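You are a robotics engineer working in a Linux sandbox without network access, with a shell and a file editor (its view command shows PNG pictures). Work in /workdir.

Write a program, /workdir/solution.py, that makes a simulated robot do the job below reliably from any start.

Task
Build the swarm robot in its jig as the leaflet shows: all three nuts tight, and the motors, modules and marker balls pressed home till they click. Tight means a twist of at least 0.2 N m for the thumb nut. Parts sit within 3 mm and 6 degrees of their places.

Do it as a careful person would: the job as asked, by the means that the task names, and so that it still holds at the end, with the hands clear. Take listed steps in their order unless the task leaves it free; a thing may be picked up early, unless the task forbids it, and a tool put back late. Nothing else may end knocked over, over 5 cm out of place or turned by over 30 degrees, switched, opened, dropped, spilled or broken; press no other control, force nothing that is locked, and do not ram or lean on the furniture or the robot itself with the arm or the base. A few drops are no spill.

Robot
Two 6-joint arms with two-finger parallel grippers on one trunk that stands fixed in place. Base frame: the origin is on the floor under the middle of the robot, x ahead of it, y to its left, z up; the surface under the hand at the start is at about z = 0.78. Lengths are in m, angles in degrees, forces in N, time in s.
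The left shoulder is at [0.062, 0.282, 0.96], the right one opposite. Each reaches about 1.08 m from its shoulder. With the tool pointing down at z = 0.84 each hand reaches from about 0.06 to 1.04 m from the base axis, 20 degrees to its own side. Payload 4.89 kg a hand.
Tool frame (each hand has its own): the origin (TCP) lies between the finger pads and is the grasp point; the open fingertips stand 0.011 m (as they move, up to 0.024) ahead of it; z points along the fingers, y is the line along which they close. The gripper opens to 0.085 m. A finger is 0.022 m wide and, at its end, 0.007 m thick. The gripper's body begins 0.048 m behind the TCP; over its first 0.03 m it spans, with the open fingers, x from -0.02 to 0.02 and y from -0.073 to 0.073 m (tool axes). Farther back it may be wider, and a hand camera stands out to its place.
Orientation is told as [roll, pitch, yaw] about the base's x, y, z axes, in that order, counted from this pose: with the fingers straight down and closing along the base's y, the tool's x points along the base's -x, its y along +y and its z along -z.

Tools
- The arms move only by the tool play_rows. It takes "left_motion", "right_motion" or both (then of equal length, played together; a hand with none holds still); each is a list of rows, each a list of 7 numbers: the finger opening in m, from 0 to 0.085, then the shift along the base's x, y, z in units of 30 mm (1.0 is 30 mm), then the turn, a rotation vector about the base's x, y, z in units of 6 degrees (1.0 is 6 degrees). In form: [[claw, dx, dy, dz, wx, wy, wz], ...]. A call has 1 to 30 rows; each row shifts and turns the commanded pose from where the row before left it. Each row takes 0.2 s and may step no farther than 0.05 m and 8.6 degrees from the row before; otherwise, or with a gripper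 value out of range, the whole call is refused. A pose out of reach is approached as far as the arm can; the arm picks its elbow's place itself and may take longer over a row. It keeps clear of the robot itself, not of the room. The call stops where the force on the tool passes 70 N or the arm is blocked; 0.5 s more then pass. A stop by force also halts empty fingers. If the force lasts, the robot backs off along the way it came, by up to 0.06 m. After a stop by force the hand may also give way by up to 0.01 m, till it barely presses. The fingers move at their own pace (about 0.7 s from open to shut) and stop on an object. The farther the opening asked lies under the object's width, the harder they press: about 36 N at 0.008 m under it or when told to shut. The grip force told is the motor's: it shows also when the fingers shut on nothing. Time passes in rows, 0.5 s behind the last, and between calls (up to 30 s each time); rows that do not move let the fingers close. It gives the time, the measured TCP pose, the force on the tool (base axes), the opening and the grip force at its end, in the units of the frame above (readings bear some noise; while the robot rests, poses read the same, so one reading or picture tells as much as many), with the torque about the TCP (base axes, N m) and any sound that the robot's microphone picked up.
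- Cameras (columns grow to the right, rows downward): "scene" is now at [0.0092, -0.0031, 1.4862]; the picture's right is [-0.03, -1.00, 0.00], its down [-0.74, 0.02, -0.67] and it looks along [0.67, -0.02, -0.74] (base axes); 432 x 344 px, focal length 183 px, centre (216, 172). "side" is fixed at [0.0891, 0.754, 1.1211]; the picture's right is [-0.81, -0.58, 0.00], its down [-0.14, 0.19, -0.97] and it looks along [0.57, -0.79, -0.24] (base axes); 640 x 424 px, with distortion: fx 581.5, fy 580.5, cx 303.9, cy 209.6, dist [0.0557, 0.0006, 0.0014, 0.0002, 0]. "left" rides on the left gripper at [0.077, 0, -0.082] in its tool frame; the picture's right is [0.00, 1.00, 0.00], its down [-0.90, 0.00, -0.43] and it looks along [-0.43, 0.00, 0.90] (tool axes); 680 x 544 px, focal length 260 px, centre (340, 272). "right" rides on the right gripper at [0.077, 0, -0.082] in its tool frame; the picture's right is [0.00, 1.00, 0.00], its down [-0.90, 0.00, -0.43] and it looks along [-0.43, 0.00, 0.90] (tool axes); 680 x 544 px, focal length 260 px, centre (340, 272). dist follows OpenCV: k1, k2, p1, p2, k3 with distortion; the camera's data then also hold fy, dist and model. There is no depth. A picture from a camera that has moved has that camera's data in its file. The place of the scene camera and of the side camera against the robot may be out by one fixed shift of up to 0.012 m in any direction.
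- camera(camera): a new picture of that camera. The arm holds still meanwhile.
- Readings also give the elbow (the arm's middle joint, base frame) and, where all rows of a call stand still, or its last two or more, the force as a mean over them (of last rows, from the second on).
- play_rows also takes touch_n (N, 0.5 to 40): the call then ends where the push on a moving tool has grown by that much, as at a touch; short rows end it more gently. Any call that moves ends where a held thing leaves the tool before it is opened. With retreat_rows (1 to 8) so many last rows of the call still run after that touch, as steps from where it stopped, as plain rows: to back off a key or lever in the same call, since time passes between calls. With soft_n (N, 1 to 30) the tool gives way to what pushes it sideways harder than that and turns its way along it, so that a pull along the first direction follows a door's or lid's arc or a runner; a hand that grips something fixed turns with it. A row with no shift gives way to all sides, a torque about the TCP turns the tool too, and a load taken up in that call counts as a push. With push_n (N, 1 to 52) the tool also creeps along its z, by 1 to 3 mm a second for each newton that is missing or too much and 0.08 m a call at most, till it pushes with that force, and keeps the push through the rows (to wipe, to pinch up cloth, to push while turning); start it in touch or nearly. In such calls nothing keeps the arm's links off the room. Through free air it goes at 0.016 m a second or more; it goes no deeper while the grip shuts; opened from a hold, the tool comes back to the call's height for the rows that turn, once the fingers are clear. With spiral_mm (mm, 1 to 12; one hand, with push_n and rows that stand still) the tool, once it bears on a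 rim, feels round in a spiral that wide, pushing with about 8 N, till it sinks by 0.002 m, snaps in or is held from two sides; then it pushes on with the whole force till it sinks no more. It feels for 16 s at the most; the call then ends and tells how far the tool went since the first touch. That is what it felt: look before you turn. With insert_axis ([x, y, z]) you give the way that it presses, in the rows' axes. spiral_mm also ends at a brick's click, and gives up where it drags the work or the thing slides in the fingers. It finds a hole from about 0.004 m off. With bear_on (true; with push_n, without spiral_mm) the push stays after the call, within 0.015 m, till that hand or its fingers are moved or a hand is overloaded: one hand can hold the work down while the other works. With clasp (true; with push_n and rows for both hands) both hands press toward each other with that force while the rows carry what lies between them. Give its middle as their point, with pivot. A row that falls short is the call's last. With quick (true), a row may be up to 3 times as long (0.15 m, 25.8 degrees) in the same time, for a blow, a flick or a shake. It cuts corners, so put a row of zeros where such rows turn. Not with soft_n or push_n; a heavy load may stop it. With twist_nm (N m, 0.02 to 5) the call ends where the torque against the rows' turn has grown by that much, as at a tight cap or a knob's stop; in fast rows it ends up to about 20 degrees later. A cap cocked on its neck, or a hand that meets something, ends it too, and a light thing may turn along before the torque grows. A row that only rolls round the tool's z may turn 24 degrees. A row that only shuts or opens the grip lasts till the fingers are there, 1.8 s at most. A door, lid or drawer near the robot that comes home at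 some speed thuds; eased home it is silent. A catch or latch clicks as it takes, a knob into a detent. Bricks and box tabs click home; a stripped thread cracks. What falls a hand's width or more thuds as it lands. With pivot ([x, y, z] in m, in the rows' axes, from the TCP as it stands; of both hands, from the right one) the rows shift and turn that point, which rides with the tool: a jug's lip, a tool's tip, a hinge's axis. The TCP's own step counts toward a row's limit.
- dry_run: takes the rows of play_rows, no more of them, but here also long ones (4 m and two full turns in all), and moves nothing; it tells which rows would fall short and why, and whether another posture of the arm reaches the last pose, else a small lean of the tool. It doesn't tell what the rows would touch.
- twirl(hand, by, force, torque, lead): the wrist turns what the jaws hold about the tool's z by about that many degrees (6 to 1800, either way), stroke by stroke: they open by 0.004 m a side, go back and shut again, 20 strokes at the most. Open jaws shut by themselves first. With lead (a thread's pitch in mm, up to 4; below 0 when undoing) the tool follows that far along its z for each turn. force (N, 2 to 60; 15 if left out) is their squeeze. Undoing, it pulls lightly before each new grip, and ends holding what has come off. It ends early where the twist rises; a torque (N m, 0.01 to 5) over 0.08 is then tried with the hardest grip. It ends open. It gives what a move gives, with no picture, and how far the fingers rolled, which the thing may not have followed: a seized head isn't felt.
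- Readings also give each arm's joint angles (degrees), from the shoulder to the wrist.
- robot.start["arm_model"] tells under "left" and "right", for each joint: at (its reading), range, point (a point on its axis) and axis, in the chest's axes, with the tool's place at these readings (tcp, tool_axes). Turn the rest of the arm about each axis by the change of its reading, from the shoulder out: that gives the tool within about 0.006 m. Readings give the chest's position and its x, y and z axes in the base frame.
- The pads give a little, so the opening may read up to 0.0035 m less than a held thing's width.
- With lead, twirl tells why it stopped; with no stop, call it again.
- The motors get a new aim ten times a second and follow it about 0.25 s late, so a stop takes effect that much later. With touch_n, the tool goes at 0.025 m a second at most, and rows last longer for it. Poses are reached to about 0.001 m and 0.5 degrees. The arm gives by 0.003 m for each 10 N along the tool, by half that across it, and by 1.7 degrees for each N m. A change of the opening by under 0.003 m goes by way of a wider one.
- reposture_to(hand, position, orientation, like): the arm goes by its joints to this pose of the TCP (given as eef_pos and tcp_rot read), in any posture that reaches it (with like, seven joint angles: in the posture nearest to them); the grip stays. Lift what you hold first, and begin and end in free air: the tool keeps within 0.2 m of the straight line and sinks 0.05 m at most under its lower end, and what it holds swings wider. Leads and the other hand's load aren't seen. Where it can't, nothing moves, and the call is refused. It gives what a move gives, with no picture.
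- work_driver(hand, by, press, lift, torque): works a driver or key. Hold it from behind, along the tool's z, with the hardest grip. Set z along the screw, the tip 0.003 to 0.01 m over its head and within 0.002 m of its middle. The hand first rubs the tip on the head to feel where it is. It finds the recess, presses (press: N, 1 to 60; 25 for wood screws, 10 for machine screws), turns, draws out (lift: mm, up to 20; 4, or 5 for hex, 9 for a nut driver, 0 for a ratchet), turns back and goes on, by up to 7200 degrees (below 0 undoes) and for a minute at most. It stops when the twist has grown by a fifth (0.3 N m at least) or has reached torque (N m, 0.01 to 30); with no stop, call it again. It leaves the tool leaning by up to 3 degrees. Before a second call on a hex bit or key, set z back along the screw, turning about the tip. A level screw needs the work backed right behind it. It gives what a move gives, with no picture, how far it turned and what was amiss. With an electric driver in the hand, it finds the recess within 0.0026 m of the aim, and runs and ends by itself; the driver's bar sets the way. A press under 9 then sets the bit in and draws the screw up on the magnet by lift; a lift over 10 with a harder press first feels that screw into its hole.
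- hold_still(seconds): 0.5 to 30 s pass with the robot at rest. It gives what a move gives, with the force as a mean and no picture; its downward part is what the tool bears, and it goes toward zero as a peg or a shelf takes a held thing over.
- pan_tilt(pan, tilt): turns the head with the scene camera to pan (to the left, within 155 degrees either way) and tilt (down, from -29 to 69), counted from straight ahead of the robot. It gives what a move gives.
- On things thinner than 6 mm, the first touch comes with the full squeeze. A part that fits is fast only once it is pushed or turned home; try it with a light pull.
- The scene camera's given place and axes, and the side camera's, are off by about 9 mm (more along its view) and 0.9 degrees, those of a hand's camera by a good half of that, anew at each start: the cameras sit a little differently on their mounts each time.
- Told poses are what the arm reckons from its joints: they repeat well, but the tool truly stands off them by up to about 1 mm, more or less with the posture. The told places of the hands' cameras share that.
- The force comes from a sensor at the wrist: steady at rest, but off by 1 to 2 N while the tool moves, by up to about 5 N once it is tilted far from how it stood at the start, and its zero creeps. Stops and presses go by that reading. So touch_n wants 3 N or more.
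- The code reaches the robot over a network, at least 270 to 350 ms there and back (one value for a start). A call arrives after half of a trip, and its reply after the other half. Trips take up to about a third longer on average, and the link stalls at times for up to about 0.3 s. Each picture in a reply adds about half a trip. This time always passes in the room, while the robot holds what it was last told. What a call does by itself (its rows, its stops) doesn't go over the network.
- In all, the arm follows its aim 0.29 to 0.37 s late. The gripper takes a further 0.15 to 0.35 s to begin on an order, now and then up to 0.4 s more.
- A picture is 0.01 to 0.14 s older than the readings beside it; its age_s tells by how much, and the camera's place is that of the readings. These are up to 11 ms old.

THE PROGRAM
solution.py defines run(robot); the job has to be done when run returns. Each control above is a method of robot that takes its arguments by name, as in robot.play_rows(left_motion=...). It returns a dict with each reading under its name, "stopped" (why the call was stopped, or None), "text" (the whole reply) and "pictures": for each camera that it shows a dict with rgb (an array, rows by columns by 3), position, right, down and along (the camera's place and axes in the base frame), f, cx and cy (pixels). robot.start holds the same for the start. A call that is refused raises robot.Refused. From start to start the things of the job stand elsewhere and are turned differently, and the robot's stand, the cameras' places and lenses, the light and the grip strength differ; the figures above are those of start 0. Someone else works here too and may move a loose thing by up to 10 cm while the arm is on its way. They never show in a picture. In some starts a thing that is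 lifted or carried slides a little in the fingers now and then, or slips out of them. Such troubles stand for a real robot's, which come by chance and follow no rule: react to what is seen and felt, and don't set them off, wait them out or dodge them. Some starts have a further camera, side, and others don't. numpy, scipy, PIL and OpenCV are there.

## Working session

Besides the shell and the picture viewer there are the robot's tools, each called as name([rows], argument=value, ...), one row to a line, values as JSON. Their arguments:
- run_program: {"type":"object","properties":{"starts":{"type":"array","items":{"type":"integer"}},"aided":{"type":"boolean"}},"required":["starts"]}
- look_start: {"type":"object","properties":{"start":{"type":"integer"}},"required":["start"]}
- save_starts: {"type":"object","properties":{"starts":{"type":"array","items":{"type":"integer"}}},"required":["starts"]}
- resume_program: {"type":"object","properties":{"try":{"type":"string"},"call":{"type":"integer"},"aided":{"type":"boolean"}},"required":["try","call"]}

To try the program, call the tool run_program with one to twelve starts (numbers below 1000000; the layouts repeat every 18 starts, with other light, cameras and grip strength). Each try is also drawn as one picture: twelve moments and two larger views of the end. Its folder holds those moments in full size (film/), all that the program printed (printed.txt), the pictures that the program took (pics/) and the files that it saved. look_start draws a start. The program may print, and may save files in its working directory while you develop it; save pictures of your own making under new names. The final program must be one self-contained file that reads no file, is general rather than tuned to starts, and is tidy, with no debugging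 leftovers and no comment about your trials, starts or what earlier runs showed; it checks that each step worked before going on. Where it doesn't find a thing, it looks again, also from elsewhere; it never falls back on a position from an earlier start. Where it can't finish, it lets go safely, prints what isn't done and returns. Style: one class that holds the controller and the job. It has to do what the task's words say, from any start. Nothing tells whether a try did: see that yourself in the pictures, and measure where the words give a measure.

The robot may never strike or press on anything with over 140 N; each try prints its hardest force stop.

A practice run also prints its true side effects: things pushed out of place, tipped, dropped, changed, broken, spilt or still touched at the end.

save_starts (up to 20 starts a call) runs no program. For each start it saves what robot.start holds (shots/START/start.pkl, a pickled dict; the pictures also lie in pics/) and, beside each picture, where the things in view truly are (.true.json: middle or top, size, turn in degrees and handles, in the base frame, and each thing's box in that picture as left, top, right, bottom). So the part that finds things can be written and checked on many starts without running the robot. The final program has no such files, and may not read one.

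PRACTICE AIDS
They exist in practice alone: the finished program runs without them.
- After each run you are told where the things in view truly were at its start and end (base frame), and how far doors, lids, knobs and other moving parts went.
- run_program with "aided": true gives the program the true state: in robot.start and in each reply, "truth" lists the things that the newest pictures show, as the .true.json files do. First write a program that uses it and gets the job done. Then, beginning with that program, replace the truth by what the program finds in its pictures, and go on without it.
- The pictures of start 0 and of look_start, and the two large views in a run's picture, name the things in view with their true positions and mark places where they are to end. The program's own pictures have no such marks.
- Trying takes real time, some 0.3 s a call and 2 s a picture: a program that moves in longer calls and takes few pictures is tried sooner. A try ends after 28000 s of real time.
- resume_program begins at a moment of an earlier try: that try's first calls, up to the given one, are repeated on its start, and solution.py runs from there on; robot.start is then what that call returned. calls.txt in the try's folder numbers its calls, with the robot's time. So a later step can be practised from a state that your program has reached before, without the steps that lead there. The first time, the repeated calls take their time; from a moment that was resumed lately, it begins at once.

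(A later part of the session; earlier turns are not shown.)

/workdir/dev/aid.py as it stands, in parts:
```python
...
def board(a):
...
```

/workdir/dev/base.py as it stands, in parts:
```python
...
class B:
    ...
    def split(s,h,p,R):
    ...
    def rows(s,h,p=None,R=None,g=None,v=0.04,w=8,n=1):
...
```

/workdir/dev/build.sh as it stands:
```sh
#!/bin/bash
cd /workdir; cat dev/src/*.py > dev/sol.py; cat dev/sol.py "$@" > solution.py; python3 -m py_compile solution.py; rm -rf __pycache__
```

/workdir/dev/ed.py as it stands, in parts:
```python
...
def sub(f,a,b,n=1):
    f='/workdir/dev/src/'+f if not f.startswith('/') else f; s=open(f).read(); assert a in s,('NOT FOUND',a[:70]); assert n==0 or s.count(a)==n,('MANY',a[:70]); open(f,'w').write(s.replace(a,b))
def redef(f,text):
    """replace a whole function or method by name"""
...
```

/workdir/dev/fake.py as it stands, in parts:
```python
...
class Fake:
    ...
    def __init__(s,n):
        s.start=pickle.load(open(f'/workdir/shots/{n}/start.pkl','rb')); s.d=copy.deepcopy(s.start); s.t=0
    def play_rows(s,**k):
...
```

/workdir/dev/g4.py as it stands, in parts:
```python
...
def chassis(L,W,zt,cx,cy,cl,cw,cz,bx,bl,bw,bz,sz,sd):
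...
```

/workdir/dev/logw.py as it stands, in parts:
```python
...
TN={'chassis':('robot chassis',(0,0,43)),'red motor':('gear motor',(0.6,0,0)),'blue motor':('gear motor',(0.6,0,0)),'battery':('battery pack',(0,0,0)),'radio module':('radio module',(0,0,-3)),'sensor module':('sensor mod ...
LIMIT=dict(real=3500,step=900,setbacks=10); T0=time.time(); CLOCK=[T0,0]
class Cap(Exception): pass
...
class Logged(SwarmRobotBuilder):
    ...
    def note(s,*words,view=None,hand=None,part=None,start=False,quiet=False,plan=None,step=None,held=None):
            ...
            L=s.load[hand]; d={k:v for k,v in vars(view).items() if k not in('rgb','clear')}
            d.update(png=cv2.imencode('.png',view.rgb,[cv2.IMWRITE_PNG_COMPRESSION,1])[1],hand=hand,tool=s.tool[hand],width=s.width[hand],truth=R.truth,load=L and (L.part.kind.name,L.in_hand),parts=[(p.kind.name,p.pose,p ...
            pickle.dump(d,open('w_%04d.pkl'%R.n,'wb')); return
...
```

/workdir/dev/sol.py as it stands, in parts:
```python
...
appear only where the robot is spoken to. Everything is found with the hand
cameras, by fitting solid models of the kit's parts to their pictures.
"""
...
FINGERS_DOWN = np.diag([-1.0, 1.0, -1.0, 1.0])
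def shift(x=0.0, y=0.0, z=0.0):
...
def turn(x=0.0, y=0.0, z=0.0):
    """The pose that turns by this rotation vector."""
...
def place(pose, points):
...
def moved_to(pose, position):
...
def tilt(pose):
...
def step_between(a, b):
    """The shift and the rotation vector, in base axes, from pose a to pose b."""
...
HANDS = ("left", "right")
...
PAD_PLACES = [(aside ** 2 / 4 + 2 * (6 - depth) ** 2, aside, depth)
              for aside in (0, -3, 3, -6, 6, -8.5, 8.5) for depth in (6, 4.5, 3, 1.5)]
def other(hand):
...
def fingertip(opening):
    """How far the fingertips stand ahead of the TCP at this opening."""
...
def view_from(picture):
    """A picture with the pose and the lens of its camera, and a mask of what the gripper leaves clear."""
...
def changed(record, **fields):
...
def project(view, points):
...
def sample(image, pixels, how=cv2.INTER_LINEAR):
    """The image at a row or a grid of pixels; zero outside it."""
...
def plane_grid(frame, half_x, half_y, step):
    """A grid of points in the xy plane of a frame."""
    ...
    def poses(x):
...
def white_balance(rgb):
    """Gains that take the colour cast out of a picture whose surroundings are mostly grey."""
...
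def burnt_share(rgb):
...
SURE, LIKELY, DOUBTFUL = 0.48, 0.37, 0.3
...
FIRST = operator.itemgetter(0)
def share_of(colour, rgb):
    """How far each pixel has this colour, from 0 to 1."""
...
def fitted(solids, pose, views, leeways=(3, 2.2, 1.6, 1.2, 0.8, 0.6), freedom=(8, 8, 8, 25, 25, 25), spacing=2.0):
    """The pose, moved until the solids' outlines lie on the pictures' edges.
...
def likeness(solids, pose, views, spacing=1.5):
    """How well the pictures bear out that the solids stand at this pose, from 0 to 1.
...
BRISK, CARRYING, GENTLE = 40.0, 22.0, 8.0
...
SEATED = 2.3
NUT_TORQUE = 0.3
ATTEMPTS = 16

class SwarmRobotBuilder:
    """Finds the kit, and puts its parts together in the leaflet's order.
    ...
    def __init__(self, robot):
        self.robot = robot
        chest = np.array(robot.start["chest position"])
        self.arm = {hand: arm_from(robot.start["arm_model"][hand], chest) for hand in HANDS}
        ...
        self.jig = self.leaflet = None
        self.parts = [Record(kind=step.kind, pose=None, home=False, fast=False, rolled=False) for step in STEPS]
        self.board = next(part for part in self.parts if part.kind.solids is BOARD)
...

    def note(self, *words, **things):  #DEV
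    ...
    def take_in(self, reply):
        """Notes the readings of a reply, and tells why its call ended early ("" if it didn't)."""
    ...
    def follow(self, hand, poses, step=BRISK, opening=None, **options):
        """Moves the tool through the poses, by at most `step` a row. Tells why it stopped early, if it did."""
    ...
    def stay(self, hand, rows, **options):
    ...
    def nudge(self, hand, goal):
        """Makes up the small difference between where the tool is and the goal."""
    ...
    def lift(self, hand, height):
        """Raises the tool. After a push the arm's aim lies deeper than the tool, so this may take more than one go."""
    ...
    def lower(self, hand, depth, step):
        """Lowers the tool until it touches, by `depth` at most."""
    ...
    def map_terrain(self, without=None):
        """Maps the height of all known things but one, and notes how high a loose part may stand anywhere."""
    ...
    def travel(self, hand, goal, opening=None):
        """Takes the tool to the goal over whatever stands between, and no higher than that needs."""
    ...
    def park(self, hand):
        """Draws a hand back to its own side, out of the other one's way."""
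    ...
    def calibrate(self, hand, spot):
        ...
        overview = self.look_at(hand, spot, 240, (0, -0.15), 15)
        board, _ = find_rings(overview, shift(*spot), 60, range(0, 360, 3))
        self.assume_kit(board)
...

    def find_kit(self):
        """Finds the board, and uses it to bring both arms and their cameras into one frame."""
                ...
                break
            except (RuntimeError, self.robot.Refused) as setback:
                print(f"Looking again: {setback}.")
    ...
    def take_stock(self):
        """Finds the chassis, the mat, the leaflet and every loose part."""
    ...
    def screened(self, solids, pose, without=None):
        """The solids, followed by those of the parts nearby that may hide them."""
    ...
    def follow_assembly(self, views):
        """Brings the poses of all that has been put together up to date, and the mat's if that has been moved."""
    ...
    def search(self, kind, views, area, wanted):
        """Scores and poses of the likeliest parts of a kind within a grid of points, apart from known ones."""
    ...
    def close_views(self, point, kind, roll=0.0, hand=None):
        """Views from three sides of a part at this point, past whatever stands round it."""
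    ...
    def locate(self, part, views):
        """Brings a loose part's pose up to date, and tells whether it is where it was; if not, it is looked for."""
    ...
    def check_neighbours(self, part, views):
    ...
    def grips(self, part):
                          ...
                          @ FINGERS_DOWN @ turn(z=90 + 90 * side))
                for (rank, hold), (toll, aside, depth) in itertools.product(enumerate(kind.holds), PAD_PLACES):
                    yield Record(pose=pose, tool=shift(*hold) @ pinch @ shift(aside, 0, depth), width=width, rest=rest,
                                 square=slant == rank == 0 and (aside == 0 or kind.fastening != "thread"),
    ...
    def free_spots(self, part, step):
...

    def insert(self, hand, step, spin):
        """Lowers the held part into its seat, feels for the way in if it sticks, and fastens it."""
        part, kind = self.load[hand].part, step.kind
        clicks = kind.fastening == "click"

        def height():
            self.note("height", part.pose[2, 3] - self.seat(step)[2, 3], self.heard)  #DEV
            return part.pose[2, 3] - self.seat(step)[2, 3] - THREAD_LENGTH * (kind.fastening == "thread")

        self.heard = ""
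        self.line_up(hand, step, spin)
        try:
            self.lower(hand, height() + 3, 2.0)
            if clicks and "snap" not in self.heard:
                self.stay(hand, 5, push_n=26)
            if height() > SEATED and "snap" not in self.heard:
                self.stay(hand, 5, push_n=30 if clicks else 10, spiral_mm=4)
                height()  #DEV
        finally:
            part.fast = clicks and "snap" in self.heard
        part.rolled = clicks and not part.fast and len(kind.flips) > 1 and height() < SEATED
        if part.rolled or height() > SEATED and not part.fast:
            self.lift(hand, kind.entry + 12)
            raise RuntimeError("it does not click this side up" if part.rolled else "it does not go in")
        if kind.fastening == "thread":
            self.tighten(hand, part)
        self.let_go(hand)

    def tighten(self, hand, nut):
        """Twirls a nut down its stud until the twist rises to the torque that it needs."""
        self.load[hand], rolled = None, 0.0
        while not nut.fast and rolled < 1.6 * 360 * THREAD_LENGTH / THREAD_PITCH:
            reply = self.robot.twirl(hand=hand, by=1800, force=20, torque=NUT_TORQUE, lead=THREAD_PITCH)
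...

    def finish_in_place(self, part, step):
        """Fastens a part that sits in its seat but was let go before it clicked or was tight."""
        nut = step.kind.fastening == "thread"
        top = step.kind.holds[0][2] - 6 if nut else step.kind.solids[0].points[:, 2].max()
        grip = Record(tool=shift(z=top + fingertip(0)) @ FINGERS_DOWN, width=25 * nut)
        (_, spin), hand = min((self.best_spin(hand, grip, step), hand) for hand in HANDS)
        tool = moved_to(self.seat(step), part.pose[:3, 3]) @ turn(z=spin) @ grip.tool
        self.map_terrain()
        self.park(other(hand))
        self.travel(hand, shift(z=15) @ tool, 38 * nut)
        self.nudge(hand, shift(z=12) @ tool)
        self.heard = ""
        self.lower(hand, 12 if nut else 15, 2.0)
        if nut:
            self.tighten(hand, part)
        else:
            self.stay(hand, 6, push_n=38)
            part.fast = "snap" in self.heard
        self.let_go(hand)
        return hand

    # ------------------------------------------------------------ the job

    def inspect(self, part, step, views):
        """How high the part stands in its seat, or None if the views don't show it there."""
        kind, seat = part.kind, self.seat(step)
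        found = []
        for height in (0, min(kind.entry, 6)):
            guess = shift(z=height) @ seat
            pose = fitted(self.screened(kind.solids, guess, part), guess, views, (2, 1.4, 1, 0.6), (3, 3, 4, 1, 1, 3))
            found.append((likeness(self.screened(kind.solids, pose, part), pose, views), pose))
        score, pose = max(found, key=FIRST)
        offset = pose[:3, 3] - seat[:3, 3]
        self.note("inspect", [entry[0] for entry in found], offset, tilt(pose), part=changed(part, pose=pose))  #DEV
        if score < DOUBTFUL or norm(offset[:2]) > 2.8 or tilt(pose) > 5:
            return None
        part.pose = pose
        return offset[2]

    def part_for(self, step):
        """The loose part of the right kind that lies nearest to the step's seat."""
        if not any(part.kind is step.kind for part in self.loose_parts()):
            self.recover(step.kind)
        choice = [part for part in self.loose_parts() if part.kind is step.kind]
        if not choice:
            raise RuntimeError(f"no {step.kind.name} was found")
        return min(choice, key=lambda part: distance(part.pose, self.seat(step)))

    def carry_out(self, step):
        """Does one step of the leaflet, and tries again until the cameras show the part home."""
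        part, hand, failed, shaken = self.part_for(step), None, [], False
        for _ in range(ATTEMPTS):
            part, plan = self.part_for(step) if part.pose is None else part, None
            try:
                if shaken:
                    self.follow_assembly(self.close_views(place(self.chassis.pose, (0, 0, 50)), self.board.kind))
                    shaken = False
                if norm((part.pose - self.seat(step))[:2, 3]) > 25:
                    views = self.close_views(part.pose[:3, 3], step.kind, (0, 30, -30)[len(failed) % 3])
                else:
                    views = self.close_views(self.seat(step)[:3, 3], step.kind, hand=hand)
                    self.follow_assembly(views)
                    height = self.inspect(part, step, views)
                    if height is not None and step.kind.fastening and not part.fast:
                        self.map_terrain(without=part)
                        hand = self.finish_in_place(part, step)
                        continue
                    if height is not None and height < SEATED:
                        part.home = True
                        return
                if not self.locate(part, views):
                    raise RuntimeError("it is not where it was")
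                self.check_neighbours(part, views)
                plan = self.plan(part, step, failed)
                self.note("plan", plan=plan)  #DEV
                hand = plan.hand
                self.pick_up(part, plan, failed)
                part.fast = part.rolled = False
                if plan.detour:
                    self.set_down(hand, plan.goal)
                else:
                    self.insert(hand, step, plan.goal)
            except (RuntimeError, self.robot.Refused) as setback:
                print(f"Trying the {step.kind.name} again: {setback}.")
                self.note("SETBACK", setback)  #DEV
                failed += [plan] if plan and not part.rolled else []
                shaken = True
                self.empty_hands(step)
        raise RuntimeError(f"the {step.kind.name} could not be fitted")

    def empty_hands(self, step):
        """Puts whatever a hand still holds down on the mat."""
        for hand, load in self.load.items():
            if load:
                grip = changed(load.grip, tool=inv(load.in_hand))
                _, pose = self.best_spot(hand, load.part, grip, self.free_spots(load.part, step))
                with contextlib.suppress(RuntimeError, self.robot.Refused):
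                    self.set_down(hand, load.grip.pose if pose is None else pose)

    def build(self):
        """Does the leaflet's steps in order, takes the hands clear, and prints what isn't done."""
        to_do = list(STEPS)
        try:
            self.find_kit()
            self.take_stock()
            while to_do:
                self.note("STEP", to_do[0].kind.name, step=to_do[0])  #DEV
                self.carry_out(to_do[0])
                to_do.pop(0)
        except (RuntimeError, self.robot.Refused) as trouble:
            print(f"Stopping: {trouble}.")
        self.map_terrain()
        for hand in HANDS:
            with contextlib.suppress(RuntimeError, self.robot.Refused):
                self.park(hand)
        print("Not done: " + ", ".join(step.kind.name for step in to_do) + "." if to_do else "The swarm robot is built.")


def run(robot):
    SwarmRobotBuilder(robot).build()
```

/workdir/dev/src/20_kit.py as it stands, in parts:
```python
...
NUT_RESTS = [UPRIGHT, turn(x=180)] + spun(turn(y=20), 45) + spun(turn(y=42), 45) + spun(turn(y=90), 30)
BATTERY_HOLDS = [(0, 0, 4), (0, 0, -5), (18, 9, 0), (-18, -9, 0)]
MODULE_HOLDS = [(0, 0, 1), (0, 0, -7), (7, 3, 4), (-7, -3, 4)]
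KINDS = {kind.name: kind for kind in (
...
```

```bash
cd /workdir/dev && cat > /tmp/e.py <<'E'
import sys; sys.path.insert(0,'/workdir/dev')
from ed import *
f='20_kit.py'
sub(f,'(0, 0, -5), (18, 9, 0), (-18, -9, 0)]','(0, 0, -5), (18, 0, 0), (-18, 0, 0), (0, 9, 0), (0, -9, 0)]')
sub(f,'(0, 0, -7), (7, 3, 4), (-7, -3, 4)]','(0, 0, -7), (7, 0, 4), (-7, 0, 4), (0, 3, 4), (0, -3, 4)]')
f='80_handling.py'
sub(f,'''                for (rank, hold), (toll, aside, depth) in itertools.product(enumerate(kind.holds), PAD_PLACES):
''','''                holds = [hold for hold in kind.holds if abs(np.subtract(hold, kind.holds[0]) @ pinch[:3, 1]) < 0.5]
                for (rank, hold), (toll, aside, depth) in itertools.product(enumerate(holds), PAD_PLACES):
''')
redef(f,'''
    def insert(self, hand, step, spin):
        """Lowers the held part into its seat, feels for the way in if it sticks, and fastens it."""
        part, kind = self.load[hand].part, step.kind
        clicks, thread = kind.fastening == "click", THREAD_LENGTH * (kind.fastening == "thread")
        entered = max(SEATED, 0.4 * (kind.entry - thread))

        def height():
            self.note("height", part.pose[2, 3] - self.seat(step)[2, 3], self.heard)  #DEV
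            return part.pose[2, 3] - self.seat(step)[2, 3] - thread

        self.heard = ""
        try:
            self.line_up(hand, step, spin)
            self.lower(hand, height() + 3, 2.0)
            if clicks and "snap" not in self.heard:
                self.stay(hand, 5, push_n=26)
            if height() > entered and "snap" not in self.heard:
                self.stay(hand, 5, push_n=30 if clicks else 10, spiral_mm=4)
                height()  #DEV
        finally:
            part.fast = clicks and "snap" in self.heard
        part.rolled = clicks and not part.fast and len(kind.flips) > 1 and height() < entered
        if part.rolled or height() > entered and not part.fast:
            self.lift(hand, kind.entry + 12)
            raise RuntimeError("it does not click this side up" if part.rolled else "it does not go in")
        if thread:
            self.tighten(hand, part)
        self.let_go(hand)
''')
sub(f,'''        self.load[hand], rolled = None, 0.0
''','''        self.load[hand], nut.fast, rolled = None, False, 0.0
''')
redef(f,'''
    def finish_in_place(self, part, step):
        """Fastens a part that sits in its seat but has not clicked or is not tight. Tells which hand did it."""
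        kind, nut = step.kind, step.kind.fastening == "thread"
        top = kind.holds[0][2] - 6 if nut else kind.solids[0].points[:, 2].max()
        grip = Record(tool=shift(z=top + fingertip(0)) @ FINGERS_DOWN, width=25 * nut)
        self.map_terrain(without=part)
        (cost, spin), hand = min((self.best_spin(hand, grip, step), hand) for hand in HANDS)
        if cost == np.inf:
            raise RuntimeError("no hand can get at it")
        tool = moved_to(self.seat(step), part.pose[:3, 3]) @ turn(z=spin) @ grip.tool
        self.map_terrain()
        self.park(other(hand))
        self.travel(hand, shift(z=15) @ tool, 38 * nut)
        self.nudge(hand, shift(z=12) @ tool)
        self.heard = ""
        self.lower(hand, 12 if nut else 15, 2.0)
        if nut:
            self.tighten(hand, part)
        else:
            self.stay(hand, 6, push_n=38)
            part.fast = part.fast or "snap" in self.heard
            part.rolled = not part.fast and len(kind.flips) > 1
        self.note("finished", part.fast)  #DEV
        self.let_go(hand)
        return hand
''')
redef(f,'''
    def inspect(self, part, step, views):
        """How high the part stands in its seat, or None if the views don't show it there."""
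        kind, seat = part.kind, self.seat(step)
        found = []
        for height in (0, min(kind.entry, 6)):
            guess = shift(z=height) @ seat
            pose = fitted(self.screened(kind.solids, guess, part), guess, views, (2, 1.4, 1, 0.6), (3, 3, 4, 1, 1, 3))
            found.append((likeness(self.screened(kind.solids, pose, part), pose, views), pose))
        score, pose = max(found, key=FIRST)
        offset = pose[:3, 3] - seat[:3, 3]
        self.note("inspect", [entry[0] for entry in found], offset, tilt(pose), part=changed(part, pose=pose))  #DEV
        if score < DOUBTFUL or not part.fast and (norm(offset[:2]) > 2.8 or tilt(pose) > 4):
            return None
        part.pose = pose
        return offset[2]

    def check_seat(self, part, step, hand):
        """Inspects a seat from close by, a second time from other sides if need be. Tells the views as well."""
        for roll in (0, 90):
            views = self.close_views(self.seat(step)[:3, 3], step.kind, roll, hand)
            self.follow_assembly(views)
            height = self.inspect(part, step, views)
            if height is not None:
                break
        return height, views

    def view_assembly(self):
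        views = self.close_views(place(self.chassis.pose, (0, 0, 50)), self.board.kind)
        self.follow_assembly(views)
        return views

    def steps_in_doubt(self):
        """The steps whose parts lie open to view on the finished robot, and yet are not seen in their seats."""
        views, steps = self.view_assembly(), []
        for part in self.parts:
            if part.pose[2, 3] > self.board.pose[2, 3]:
                height = self.inspect(part, part.home, views)
                if height is None or height > SEATED:
                    steps.append(part.home)
                    part.home = None
        return steps
''')
redef(f,'''
    def carry_out(self, step):
        """Does one step of the leaflet, and tries again until the cameras show the part home."""
        part, hand, failed, shaken = self.part_for(step), None, [], False
        self.note("STEP", step.kind.name, step=step)  #DEV
        for _ in range(ATTEMPTS):
            part, plan = self.part_for(step) if part.pose is None else part, None
            try:
                if shaken:
                    self.view_assembly()
                    shaken = False
                if norm((part.pose - self.seat(step))[:2, 3]) > 25:
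                    views = self.close_views(part.pose[:3, 3], step.kind, (0, 30, -30)[len(failed) % 3])
                else:
                    height, views = self.check_seat(part, step, hand)
                    in_seat = height is not None and not part.rolled
                    if in_seat and step.kind.fastening and (height > SEATED or not part.fast):
                        hand = self.finish_in_place(part, step)
                        continue
                    if in_seat and height <= SEATED:
                        part.home = step
                        return
                if not self.locate(part, views):
                    continue
                self.check_neighbours(part, views)
                plan = self.plan(part, step, failed)
                self.note("plan", plan=plan)  #DEV
                hand = plan.hand
                self.pick_up(part, plan, failed)
                part.fast = part.rolled = False
                if plan.detour:
                    self.set_down(hand, plan.goal)
                else:
                    self.insert(hand, step, plan.goal)
            except self.setbacks as setback:
                print(f"Trying the {step.kind.name} again: {setback}.")
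                self.note("SETBACK", setback)  #DEV
                failed += [plan] if plan and not part.rolled else []
                shaken = True
                self.empty_hands(step)
        raise RuntimeError(f"the {step.kind.name} could not be fitted")
''')
redef(f,'''
    def empty_hands(self, step):
        """Puts whatever a hand still holds down on the mat or, failing that, on what is under it."""
        for hand, load in self.load.items():
            if load:
                grip = changed(load.grip, tool=inv(load.in_hand))
                _, pose = self.best_spot(hand, load.part, grip, self.free_spots(load.part, step))
                with contextlib.suppress(*self.setbacks):
                    self.set_down(hand, load.grip.pose if pose is None else pose)
            if self.load[hand]:
                with contextlib.suppress(*self.setbacks):
                    self.lower(hand, self.tool[hand][2, 3] - self.table, 3.0)
                    self.let_go(hand)
''')
redef(f,'''
    def build(self):
        """Does the leaflet's steps in order, checks the result, takes the hands clear, and prints what isn't done."""
        to_do, checked = list(STEPS), False
        try:
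            self.find_kit()
            self.take_stock()
            while to_do:
                self.carry_out(to_do[0])
                del to_do[0]
                if not to_do and not checked:
                    to_do, checked = self.steps_in_doubt(), True
        except self.setbacks as trouble:
            undone = ", ".join(step.kind.name for step in to_do) or "the final check"
            print(f"Stopping: {trouble}. Not done: {undone}.")
        else:
            print("The swarm robot is built.")
        self.map_terrain()
        for hand in HANDS:
            with contextlib.suppress(*self.setbacks):
                self.park(hand)
''')
sub('70_finding.py','except (RuntimeError, self.robot.Refused) as setback','except self.setbacks as setback')
sub('60_motion.py','''        self.robot = robot
''','''        self.robot, self.setbacks = robot, (RuntimeError, robot.Refused)
''')
sub('60_motion.py','pose=None, home=False, fast','pose=None, home=None, fast')
sub('60_motion.py','ATTEMPTS = 16','ATTEMPTS = 20')
sub('/workdir/dev/logw.py','p.pose,p.home)','p.pose,bool(p.home))',0)
E
python3 /tmp/e.py && cat > dropper.py <<'E'

# ---- development: lets parts fall on purpose, to practise recovery
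_rng=np.random.default_rng(int(re.search(r'start(\d+)',os.getcwd()).group(1))+SEED); _drops=[]
def _follow(s,hand,poses,step=BRISK,opening=None,**o):
    L=s.load[hand]
    if L and not o and len(poses)>7 and L.part.kind.name not in _drops and len(_drops)<5 and _rng.random()<CHANCE.get(L.part.kind.name,0.25):
        k=int(_rng.integers(1,len(poses)-5)); _drops.append(L.part.kind.name); shut=s.opening[hand]; rows=[]; a=s.aim[hand]
        for i,p in enumerate(poses[:k+2]):
            m,w=step_between(a,p); n=int(np.ceil(max(norm(m)/step,norm(w)/8.5,1))); a=p
            rows+=[[(min(85,shut+18) if i>=k-1 else shut)/1000,*map(float,m/n/30),*map(float,w/n/6)]]*n
        while len(rows)>30: s.robot.play_rows(**{hand+'_motion':rows[:20]}); rows=rows[20:]
        s.take_in(s.robot.play_rows(**{hand+'_motion':rows})); s.aim[hand]=a
        s.note('DROP',L.part.kind.name,place(inv(s.jig),(s.tool[hand]@L.in_hand)[:3,3]))
        return SwarmRobotBuilder.follow(s,hand,[a]*4)
    return SwarmRobotBuilder.follow(s,hand,poses,step,opening,**o)
Logged.follow=_follow
E
sed -i '2a SEED=0; CHANCE={"circuit board":0.4,"battery":0.35}' dropper.py; ./build.sh dev/logw.py dev/dropper.py; python3 -m pyflakes sol.py 2>&1 | head
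```

```text
python3.13: No module named pyflakes
```

save_starts(starts=[100,101,102,103,104,105,106,107,108,109,110,111,112,113,114,115,116,117,118,119])

```text
shots/100: start.pkl, pics/000_scene.true.json, pics/000_right.true.json, pics/000_left.true.json, pics/000_side.true.json
shots/101: start.pkl, pics/000_scene.true.json, pics/000_right.true.json, pics/000_left.true.json, pics/000_side.true.json
shots/102: start.pkl, pics/000_scene.true.json, pics/000_right.true.json, pics/000_left.true.json, pics/000_side.true.json
shots/103: start.pkl, pics/000_scene.true.json, pics/000_right.true.json, pics/000_left.true.json, pics/000_side.true.json
shots/104: start.pkl, pics/000_scene.true.json, pics/000_right.true.json, pics/000_left.true.json, pics/000_side.true.json
shots/105: start.pkl, pics/000_scene.true.json, pics/000_right.true.json, pics/000_left.true.json, pics/000_side.true.json
shots/106: start.pkl, pics/000_scene.true.json, pics/000_right.true.json, pics/000_left.true.json, pics/000_side.true.json
shots/107: start.pkl, pics/000_scene.true.json, pics/000_right.true.json, pics/000_left.true.json, pics/000_side.true.json
shots/108: start.pkl, pics/000_scene.true.json, pics/000_right.true.json, pics/000_left.true.json, pics/000_side.true.json
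shots/109: start.pkl, pics/000_scene.true.json, pics/000_right.true.json, pics/000_left.true.json, pics/000_side.true.json
shots/110: start.pkl, pics/000_scene.true.json, pics/000_right.true.json, pics/000_left.true.json, pics/000_side.true.json
shots/111: start.pkl, pics/000_scene.true.json, pics/000_right.true.json, pics/000_left.true.json, pics/000_side.true.json
shots/112: start.pkl, pics/000_scene.true.json, pics/000_right.true.json, pics/000_left.true.json, pics/000_side.true.json
shots/113: start.pkl, pics/000_scene.true.json, pics/000_right.true.json, pics/000_left.true.json, pics/000_side.true.json
shots/114: start.pkl, pics/000_scene.true.json, pics/000_right.true.json, pics/000_left.true.json, pics/000_side.true.json
shots/115: start.pkl, pics/000_scene.true.json, pics/000_right.true.json, pics/000_left.true.json, pics/000_side.true.json
shots/116: start.pkl, pics/000_scene.true.json, pics/000_right.true.json, pics/000_left.true.json, pics/000_side.true.json
shots/117: start.pkl, pics/000_scene.true.json, pics/000_right.true.json, pics/000_left.true.json, pics/000_side.true.json
shots/118: start.pkl, pics/000_scene.true.json, pics/000_right.true.json, pics/000_left.true.json, pics/000_side.true.json
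shots/119: start.pkl, pics/000_scene.true.json, pics/000_right.true.json, pics/000_left.true.json, pics/000_side.true.json
```

save_starts(starts=[120,121,122,123,124,125,126,127,128,129,130,131,132,133,134,135,136,137,138,139])

```text
shots/120: start.pkl, pics/000_scene.true.json, pics/000_right.true.json, pics/000_left.true.json, pics/000_side.true.json
shots/121: start.pkl, pics/000_scene.true.json, pics/000_right.true.json, pics/000_left.true.json, pics/000_side.true.json
shots/122: start.pkl, pics/000_scene.true.json, pics/000_right.true.json, pics/000_left.true.json, pics/000_side.true.json
shots/123: start.pkl, pics/000_scene.true.json, pics/000_right.true.json, pics/000_left.true.json, pics/000_side.true.json
shots/124: start.pkl, pics/000_scene.true.json, pics/000_right.true.json, pics/000_left.true.json, pics/000_side.true.json
shots/125: start.pkl, pics/000_scene.true.json, pics/000_right.true.json, pics/000_left.true.json, pics/000_side.true.json
shots/126: start.pkl, pics/000_scene.true.json, pics/000_right.true.json, pics/000_left.true.json, pics/000_side.true.json
shots/127: start.pkl, pics/000_scene.true.json, pics/000_right.true.json, pics/000_left.true.json, pics/000_side.true.json
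shots/128: start.pkl, pics/000_scene.true.json, pics/000_right.true.json, pics/000_left.true.json, pics/000_side.true.json
shots/129: start.pkl, pics/000_scene.true.json, pics/000_right.true.json, pics/000_left.true.json, pics/000_side.true.json
shots/130: start.pkl, pics/000_scene.true.json, pics/000_right.true.json, pics/000_left.true.json, pics/000_side.true.json
shots/131: start.pkl, pics/000_scene.true.json, pics/000_right.true.json, pics/000_left.true.json, pics/000_side.true.json
shots/132: start.pkl, pics/000_scene.true.json, pics/000_right.true.json, pics/000_left.true.json, pics/000_side.true.json
shots/133: start.pkl, pics/000_scene.true.json, pics/000_right.true.json, pics/000_left.true.json, pics/000_side.true.json
shots/134: start.pkl, pics/000_scene.true.json, pics/000_right.true.json, pics/000_left.true.json, pics/000_side.true.json
shots/135: start.pkl, pics/000_scene.true.json, pics/000_right.true.json, pics/000_left.true.json, pics/000_side.true.json
shots/136: start.pkl, pics/000_scene.true.json, pics/000_right.true.json, pics/000_left.true.json, pics/000_side.true.json
shots/137: start.pkl, pics/000_scene.true.json, pics/000_right.true.json, pics/000_left.true.json, pics/000_side.true.json
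shots/138: start.pkl, pics/000_scene.true.json, pics/000_right.true.json, pics/000_left.true.json, pics/000_side.true.json
shots/139: start.pkl, pics/000_scene.true.json, pics/000_right.true.json, pics/000_left.true.json, pics/000_side.true.json
```

save_starts(starts=[140,141,142,143,144,145,146,147,148,149,150,151,152,153,154,155,156,157,158,159])

```text
shots/140: start.pkl, pics/000_scene.true.json, pics/000_right.true.json, pics/000_left.true.json, pics/000_side.true.json
shots/141: start.pkl, pics/000_scene.true.json, pics/000_right.true.json, pics/000_left.true.json, pics/000_side.true.json
shots/142: start.pkl, pics/000_scene.true.json, pics/000_right.true.json, pics/000_left.true.json, pics/000_side.true.json
shots/143: start.pkl, pics/000_scene.true.json, pics/000_right.true.json, pics/000_left.true.json, pics/000_side.true.json
shots/144: start.pkl, pics/000_scene.true.json, pics/000_right.true.json, pics/000_left.true.json, pics/000_side.true.json
shots/145: start.pkl, pics/000_scene.true.json, pics/000_right.true.json, pics/000_left.true.json, pics/000_side.true.json
shots/146: start.pkl, pics/000_scene.true.json, pics/000_right.true.json, pics/000_left.true.json, pics/000_side.true.json
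shots/147: start.pkl, pics/000_scene.true.json, pics/000_right.true.json, pics/000_left.true.json, pics/000_side.true.json
shots/148: start.pkl, pics/000_scene.true.json, pics/000_right.true.json, pics/000_left.true.json, pics/000_side.true.json
shots/149: start.pkl, pics/000_scene.true.json, pics/000_right.true.json, pics/000_left.true.json, pics/000_side.true.json
shots/150: start.pkl, pics/000_scene.true.json, pics/000_right.true.json, pics/000_left.true.json, pics/000_side.true.json
shots/151: start.pkl, pics/000_scene.true.json, pics/000_right.true.json, pics/000_left.true.json, pics/000_side.true.json
shots/152: start.pkl, pics/000_scene.true.json, pics/000_right.true.json, pics/000_left.true.json, pics/000_side.true.json
shots/153: start.pkl, pics/000_scene.true.json, pics/000_right.true.json, pics/000_left.true.json, pics/000_side.true.json
shots/154: start.pkl, pics/000_scene.true.json, pics/000_right.true.json, pics/000_left.true.json, pics/000_side.true.json
shots/155: start.pkl, pics/000_scene.true.json, pics/000_right.true.json, pics/000_left.true.json, pics/000_side.true.json
shots/156: start.pkl, pics/000_scene.true.json, pics/000_right.true.json, pics/000_left.true.json, pics/000_side.true.json
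shots/157: start.pkl, pics/000_scene.true.json, pics/000_right.true.json, pics/000_left.true.json, pics/000_side.true.json
shots/158: start.pkl, pics/000_scene.true.json, pics/000_right.true.json, pics/000_left.true.json, pics/000_side.true.json
shots/159: start.pkl, pics/000_scene.true.json, pics/000_right.true.json, pics/000_left.true.json, pics/000_side.true.json
```

```bash
cd /workdir/dev && export OMP_NUM_THREADS=1 OPENBLAS_NUM_THREADS=1 && cat > t26.py <<'E'
from data import *
R=[];G=[]
for d in glob.glob('/workdir/shots/*'):
    n=int(os.path.basename(d)); st=pickle.load(open(d+'/start.pkl','rb'))
    for h in HANDS:
        im=st['pictures'][h]['rgb']; g=im.mean(2).astype(np.float32); wb=white_balance(im)
        hp=g-cv2.medianBlur(g,3); mid=(g>40)&(g<200)
        e1=norm(np.gradient(cv2.GaussianBlur(g,(0,0),.7)),axis=0); e2=norm(np.gradient(cv2.GaussianBlur(g,(0,0),2.5)),axis=0)
        R.append((n,h,dict(burnt=burnt_share(im),dark=-np.percentile(g,85),cast=np.abs(np.log(wb)).max(),noise=np.abs(hp[mid]).mean(),blur=-np.percentile(e1,99.5)/np.percentile(e2,99.5)),im))
    v=view_from(st['pictures']['scene']); v.gain=white_balance(v.rgb)
    area=plane_grid(shift(650,0,801),350,600,5); green=cv2.GaussianBlur(sample(share_of('board',v.rgb*v.gain),project(v,area)),(0,0),9)
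    T=[t for t in json.load(open(d+'/pics/000_scene.true.json'))['things'] if t['name']=='circuit board']
    G.append((round(float(green.max()),2),n,round(norm(area[np.unravel_index(green.argmax(),green.shape)][:2]-np.array(T[0]['centre'][:2])*1000)) if T else None))
ims=[]
for k in R[0][2]:
    S=sorted(R,key=lambda r:-r[2][k]); print(k,[(r[0],r[1][0],round(float(r[2][k]),2)) for r in S[:6]],'med %.2f'%S[len(S)//2][2][k])
    for r in S[:3]:
        im=cv2.resize(r[3],(272,218),interpolation=cv2.INTER_AREA).copy(); cv2.putText(im,f'{k} {r[0]}{r[1][0]}',(3,14),0,.5,(255,255,0)); ims.append(im)
cv2.imwrite('o.png',np.hstack([np.vstack(ims[i:i+3]) for i in range(0,15,3)])[...,::-1]); print(sorted(G)[:10],sorted(G,key=lambda g:-(g[2] or 0))[:4])
E
python3 t26.py
```

```text
burnt [(20, 'r', 0.48), (137, 'r', 0.09), (45, 'l', 0.08), (46, 'r', 0.07), (138, 'l', 0.07), (9, 'r', 0.07)] med 0.00
dark [(134, 'l', -93.0), (126, 'r', -94.0), (36, 'l', -96.67), (123, 'l', -98.33), (54, 'l', -100.0), (122, 'l', -101.33)] med -157.33
cast [(20, 'r', 0.27), (38, 'r', 0.23), (0, 'l', 0.21), (0, 'r', 0.2), (38, 'l', 0.2), (20, 'l', 0.2)] med 0.07
noise [(45, 'r', 3.0), (115, 'r', 2.85), (156, 'r', 2.84), (48, 'r', 2.82), (20, 'r', 2.77), (46, 'r', 2.73)] med 1.43
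blur [(1, 'r', -1.73), (113, 'r', -1.75), (104, 'r', -1.76), (145, 'l', -1.77), (147, 'l', -1.79), (40, 'l', -1.79)] med -2.28
[(0.38, 110, 25), (0.38, 132, 20), (0.39, 14, 14), (0.39, 43, 47), (0.39, 45, 21), (0.39, 51, 11), (0.39, 124, 25), (0.39, 128, 11), (0.39, 157, 5), (0.4, 1, 18)] [(0.48, 53, 52), (0.39, 43, 47), (0.44, 46, 45), (0.4, 153, 42)]
```

View /workdir/dev/o.png

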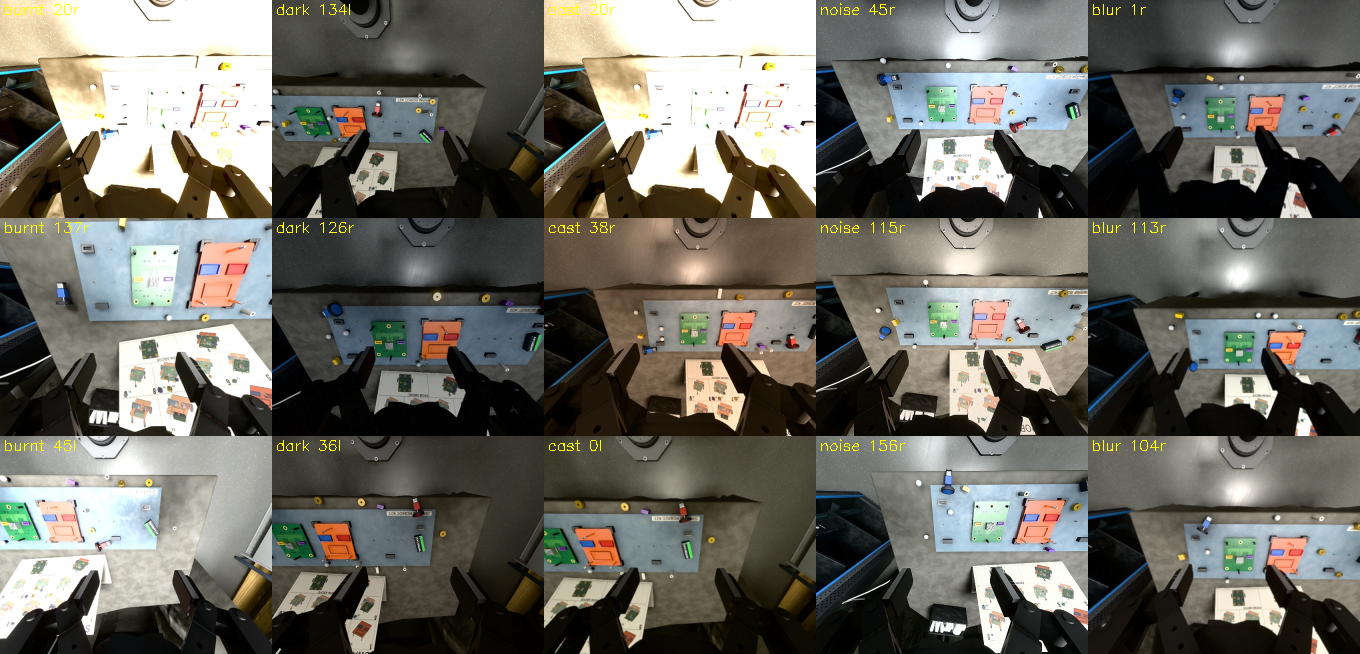

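```bash
cd /workdir && sed -i 's/find_rings(overview, shift(\*spot), 60,/find_rings(overview, shift(*spot), 85,/' dev/src/70_finding.py && sed -i 's/LIMIT=dict(real=3500,step=900,setbacks=10)/LIMIT=dict(real=4000,step=900,setbacks=16)/' dev/logw.py && dev/build.sh dev/logw.py dev/dropper.py
cat > dev/names.py <<'E'
"""poor man's pyflakes: undefined globals, unused top-level names/methods, long lines"""
import ast,sys,builtins,re,symtable
src=open(sys.argv[1]).read(); top=symtable.symtable(src,'s','exec'); defined={s.get_name() for s in top.get_symbols() if s.is_assigned() or s.is_imported() or s.is_namespace()}
def walk(t):
    for s in t.get_symbols():
        if s.is_global() and s.is_referenced() and s.get_name() not in defined and not hasattr(builtins,s.get_name()): print('UNDEFINED',s.get_name(),t.get_name())
    for c in t.get_children(): walk(c)
walk(top); tree=ast.parse(src)
meths={n.name for c in tree.body if isinstance(c,ast.ClassDef) for n in c.body if isinstance(n,ast.FunctionDef)}
for n in defined|meths:
    if len(re.findall(r'\b%s\b'%n,src))<2 and n not in('run','__init__'): print('UNUSED',n)
attrs={n.attr for n in ast.walk(tree) if isinstance(n,ast.Attribute) and isinstance(n.ctx,ast.Store)}
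for a in set(re.findall(r'self\.(\w+)',src))-meths-attrs: print('NO ATTR',a)
print('long:',[i+1 for i,l in enumerate(src.split('\n')) if len(l)>120 and '#DEV' not in l])
E
python3 dev/names.py dev/sol.py
```

```text
long: [174, 504, 625, 779, 812, 950, 1033, 1139]
```

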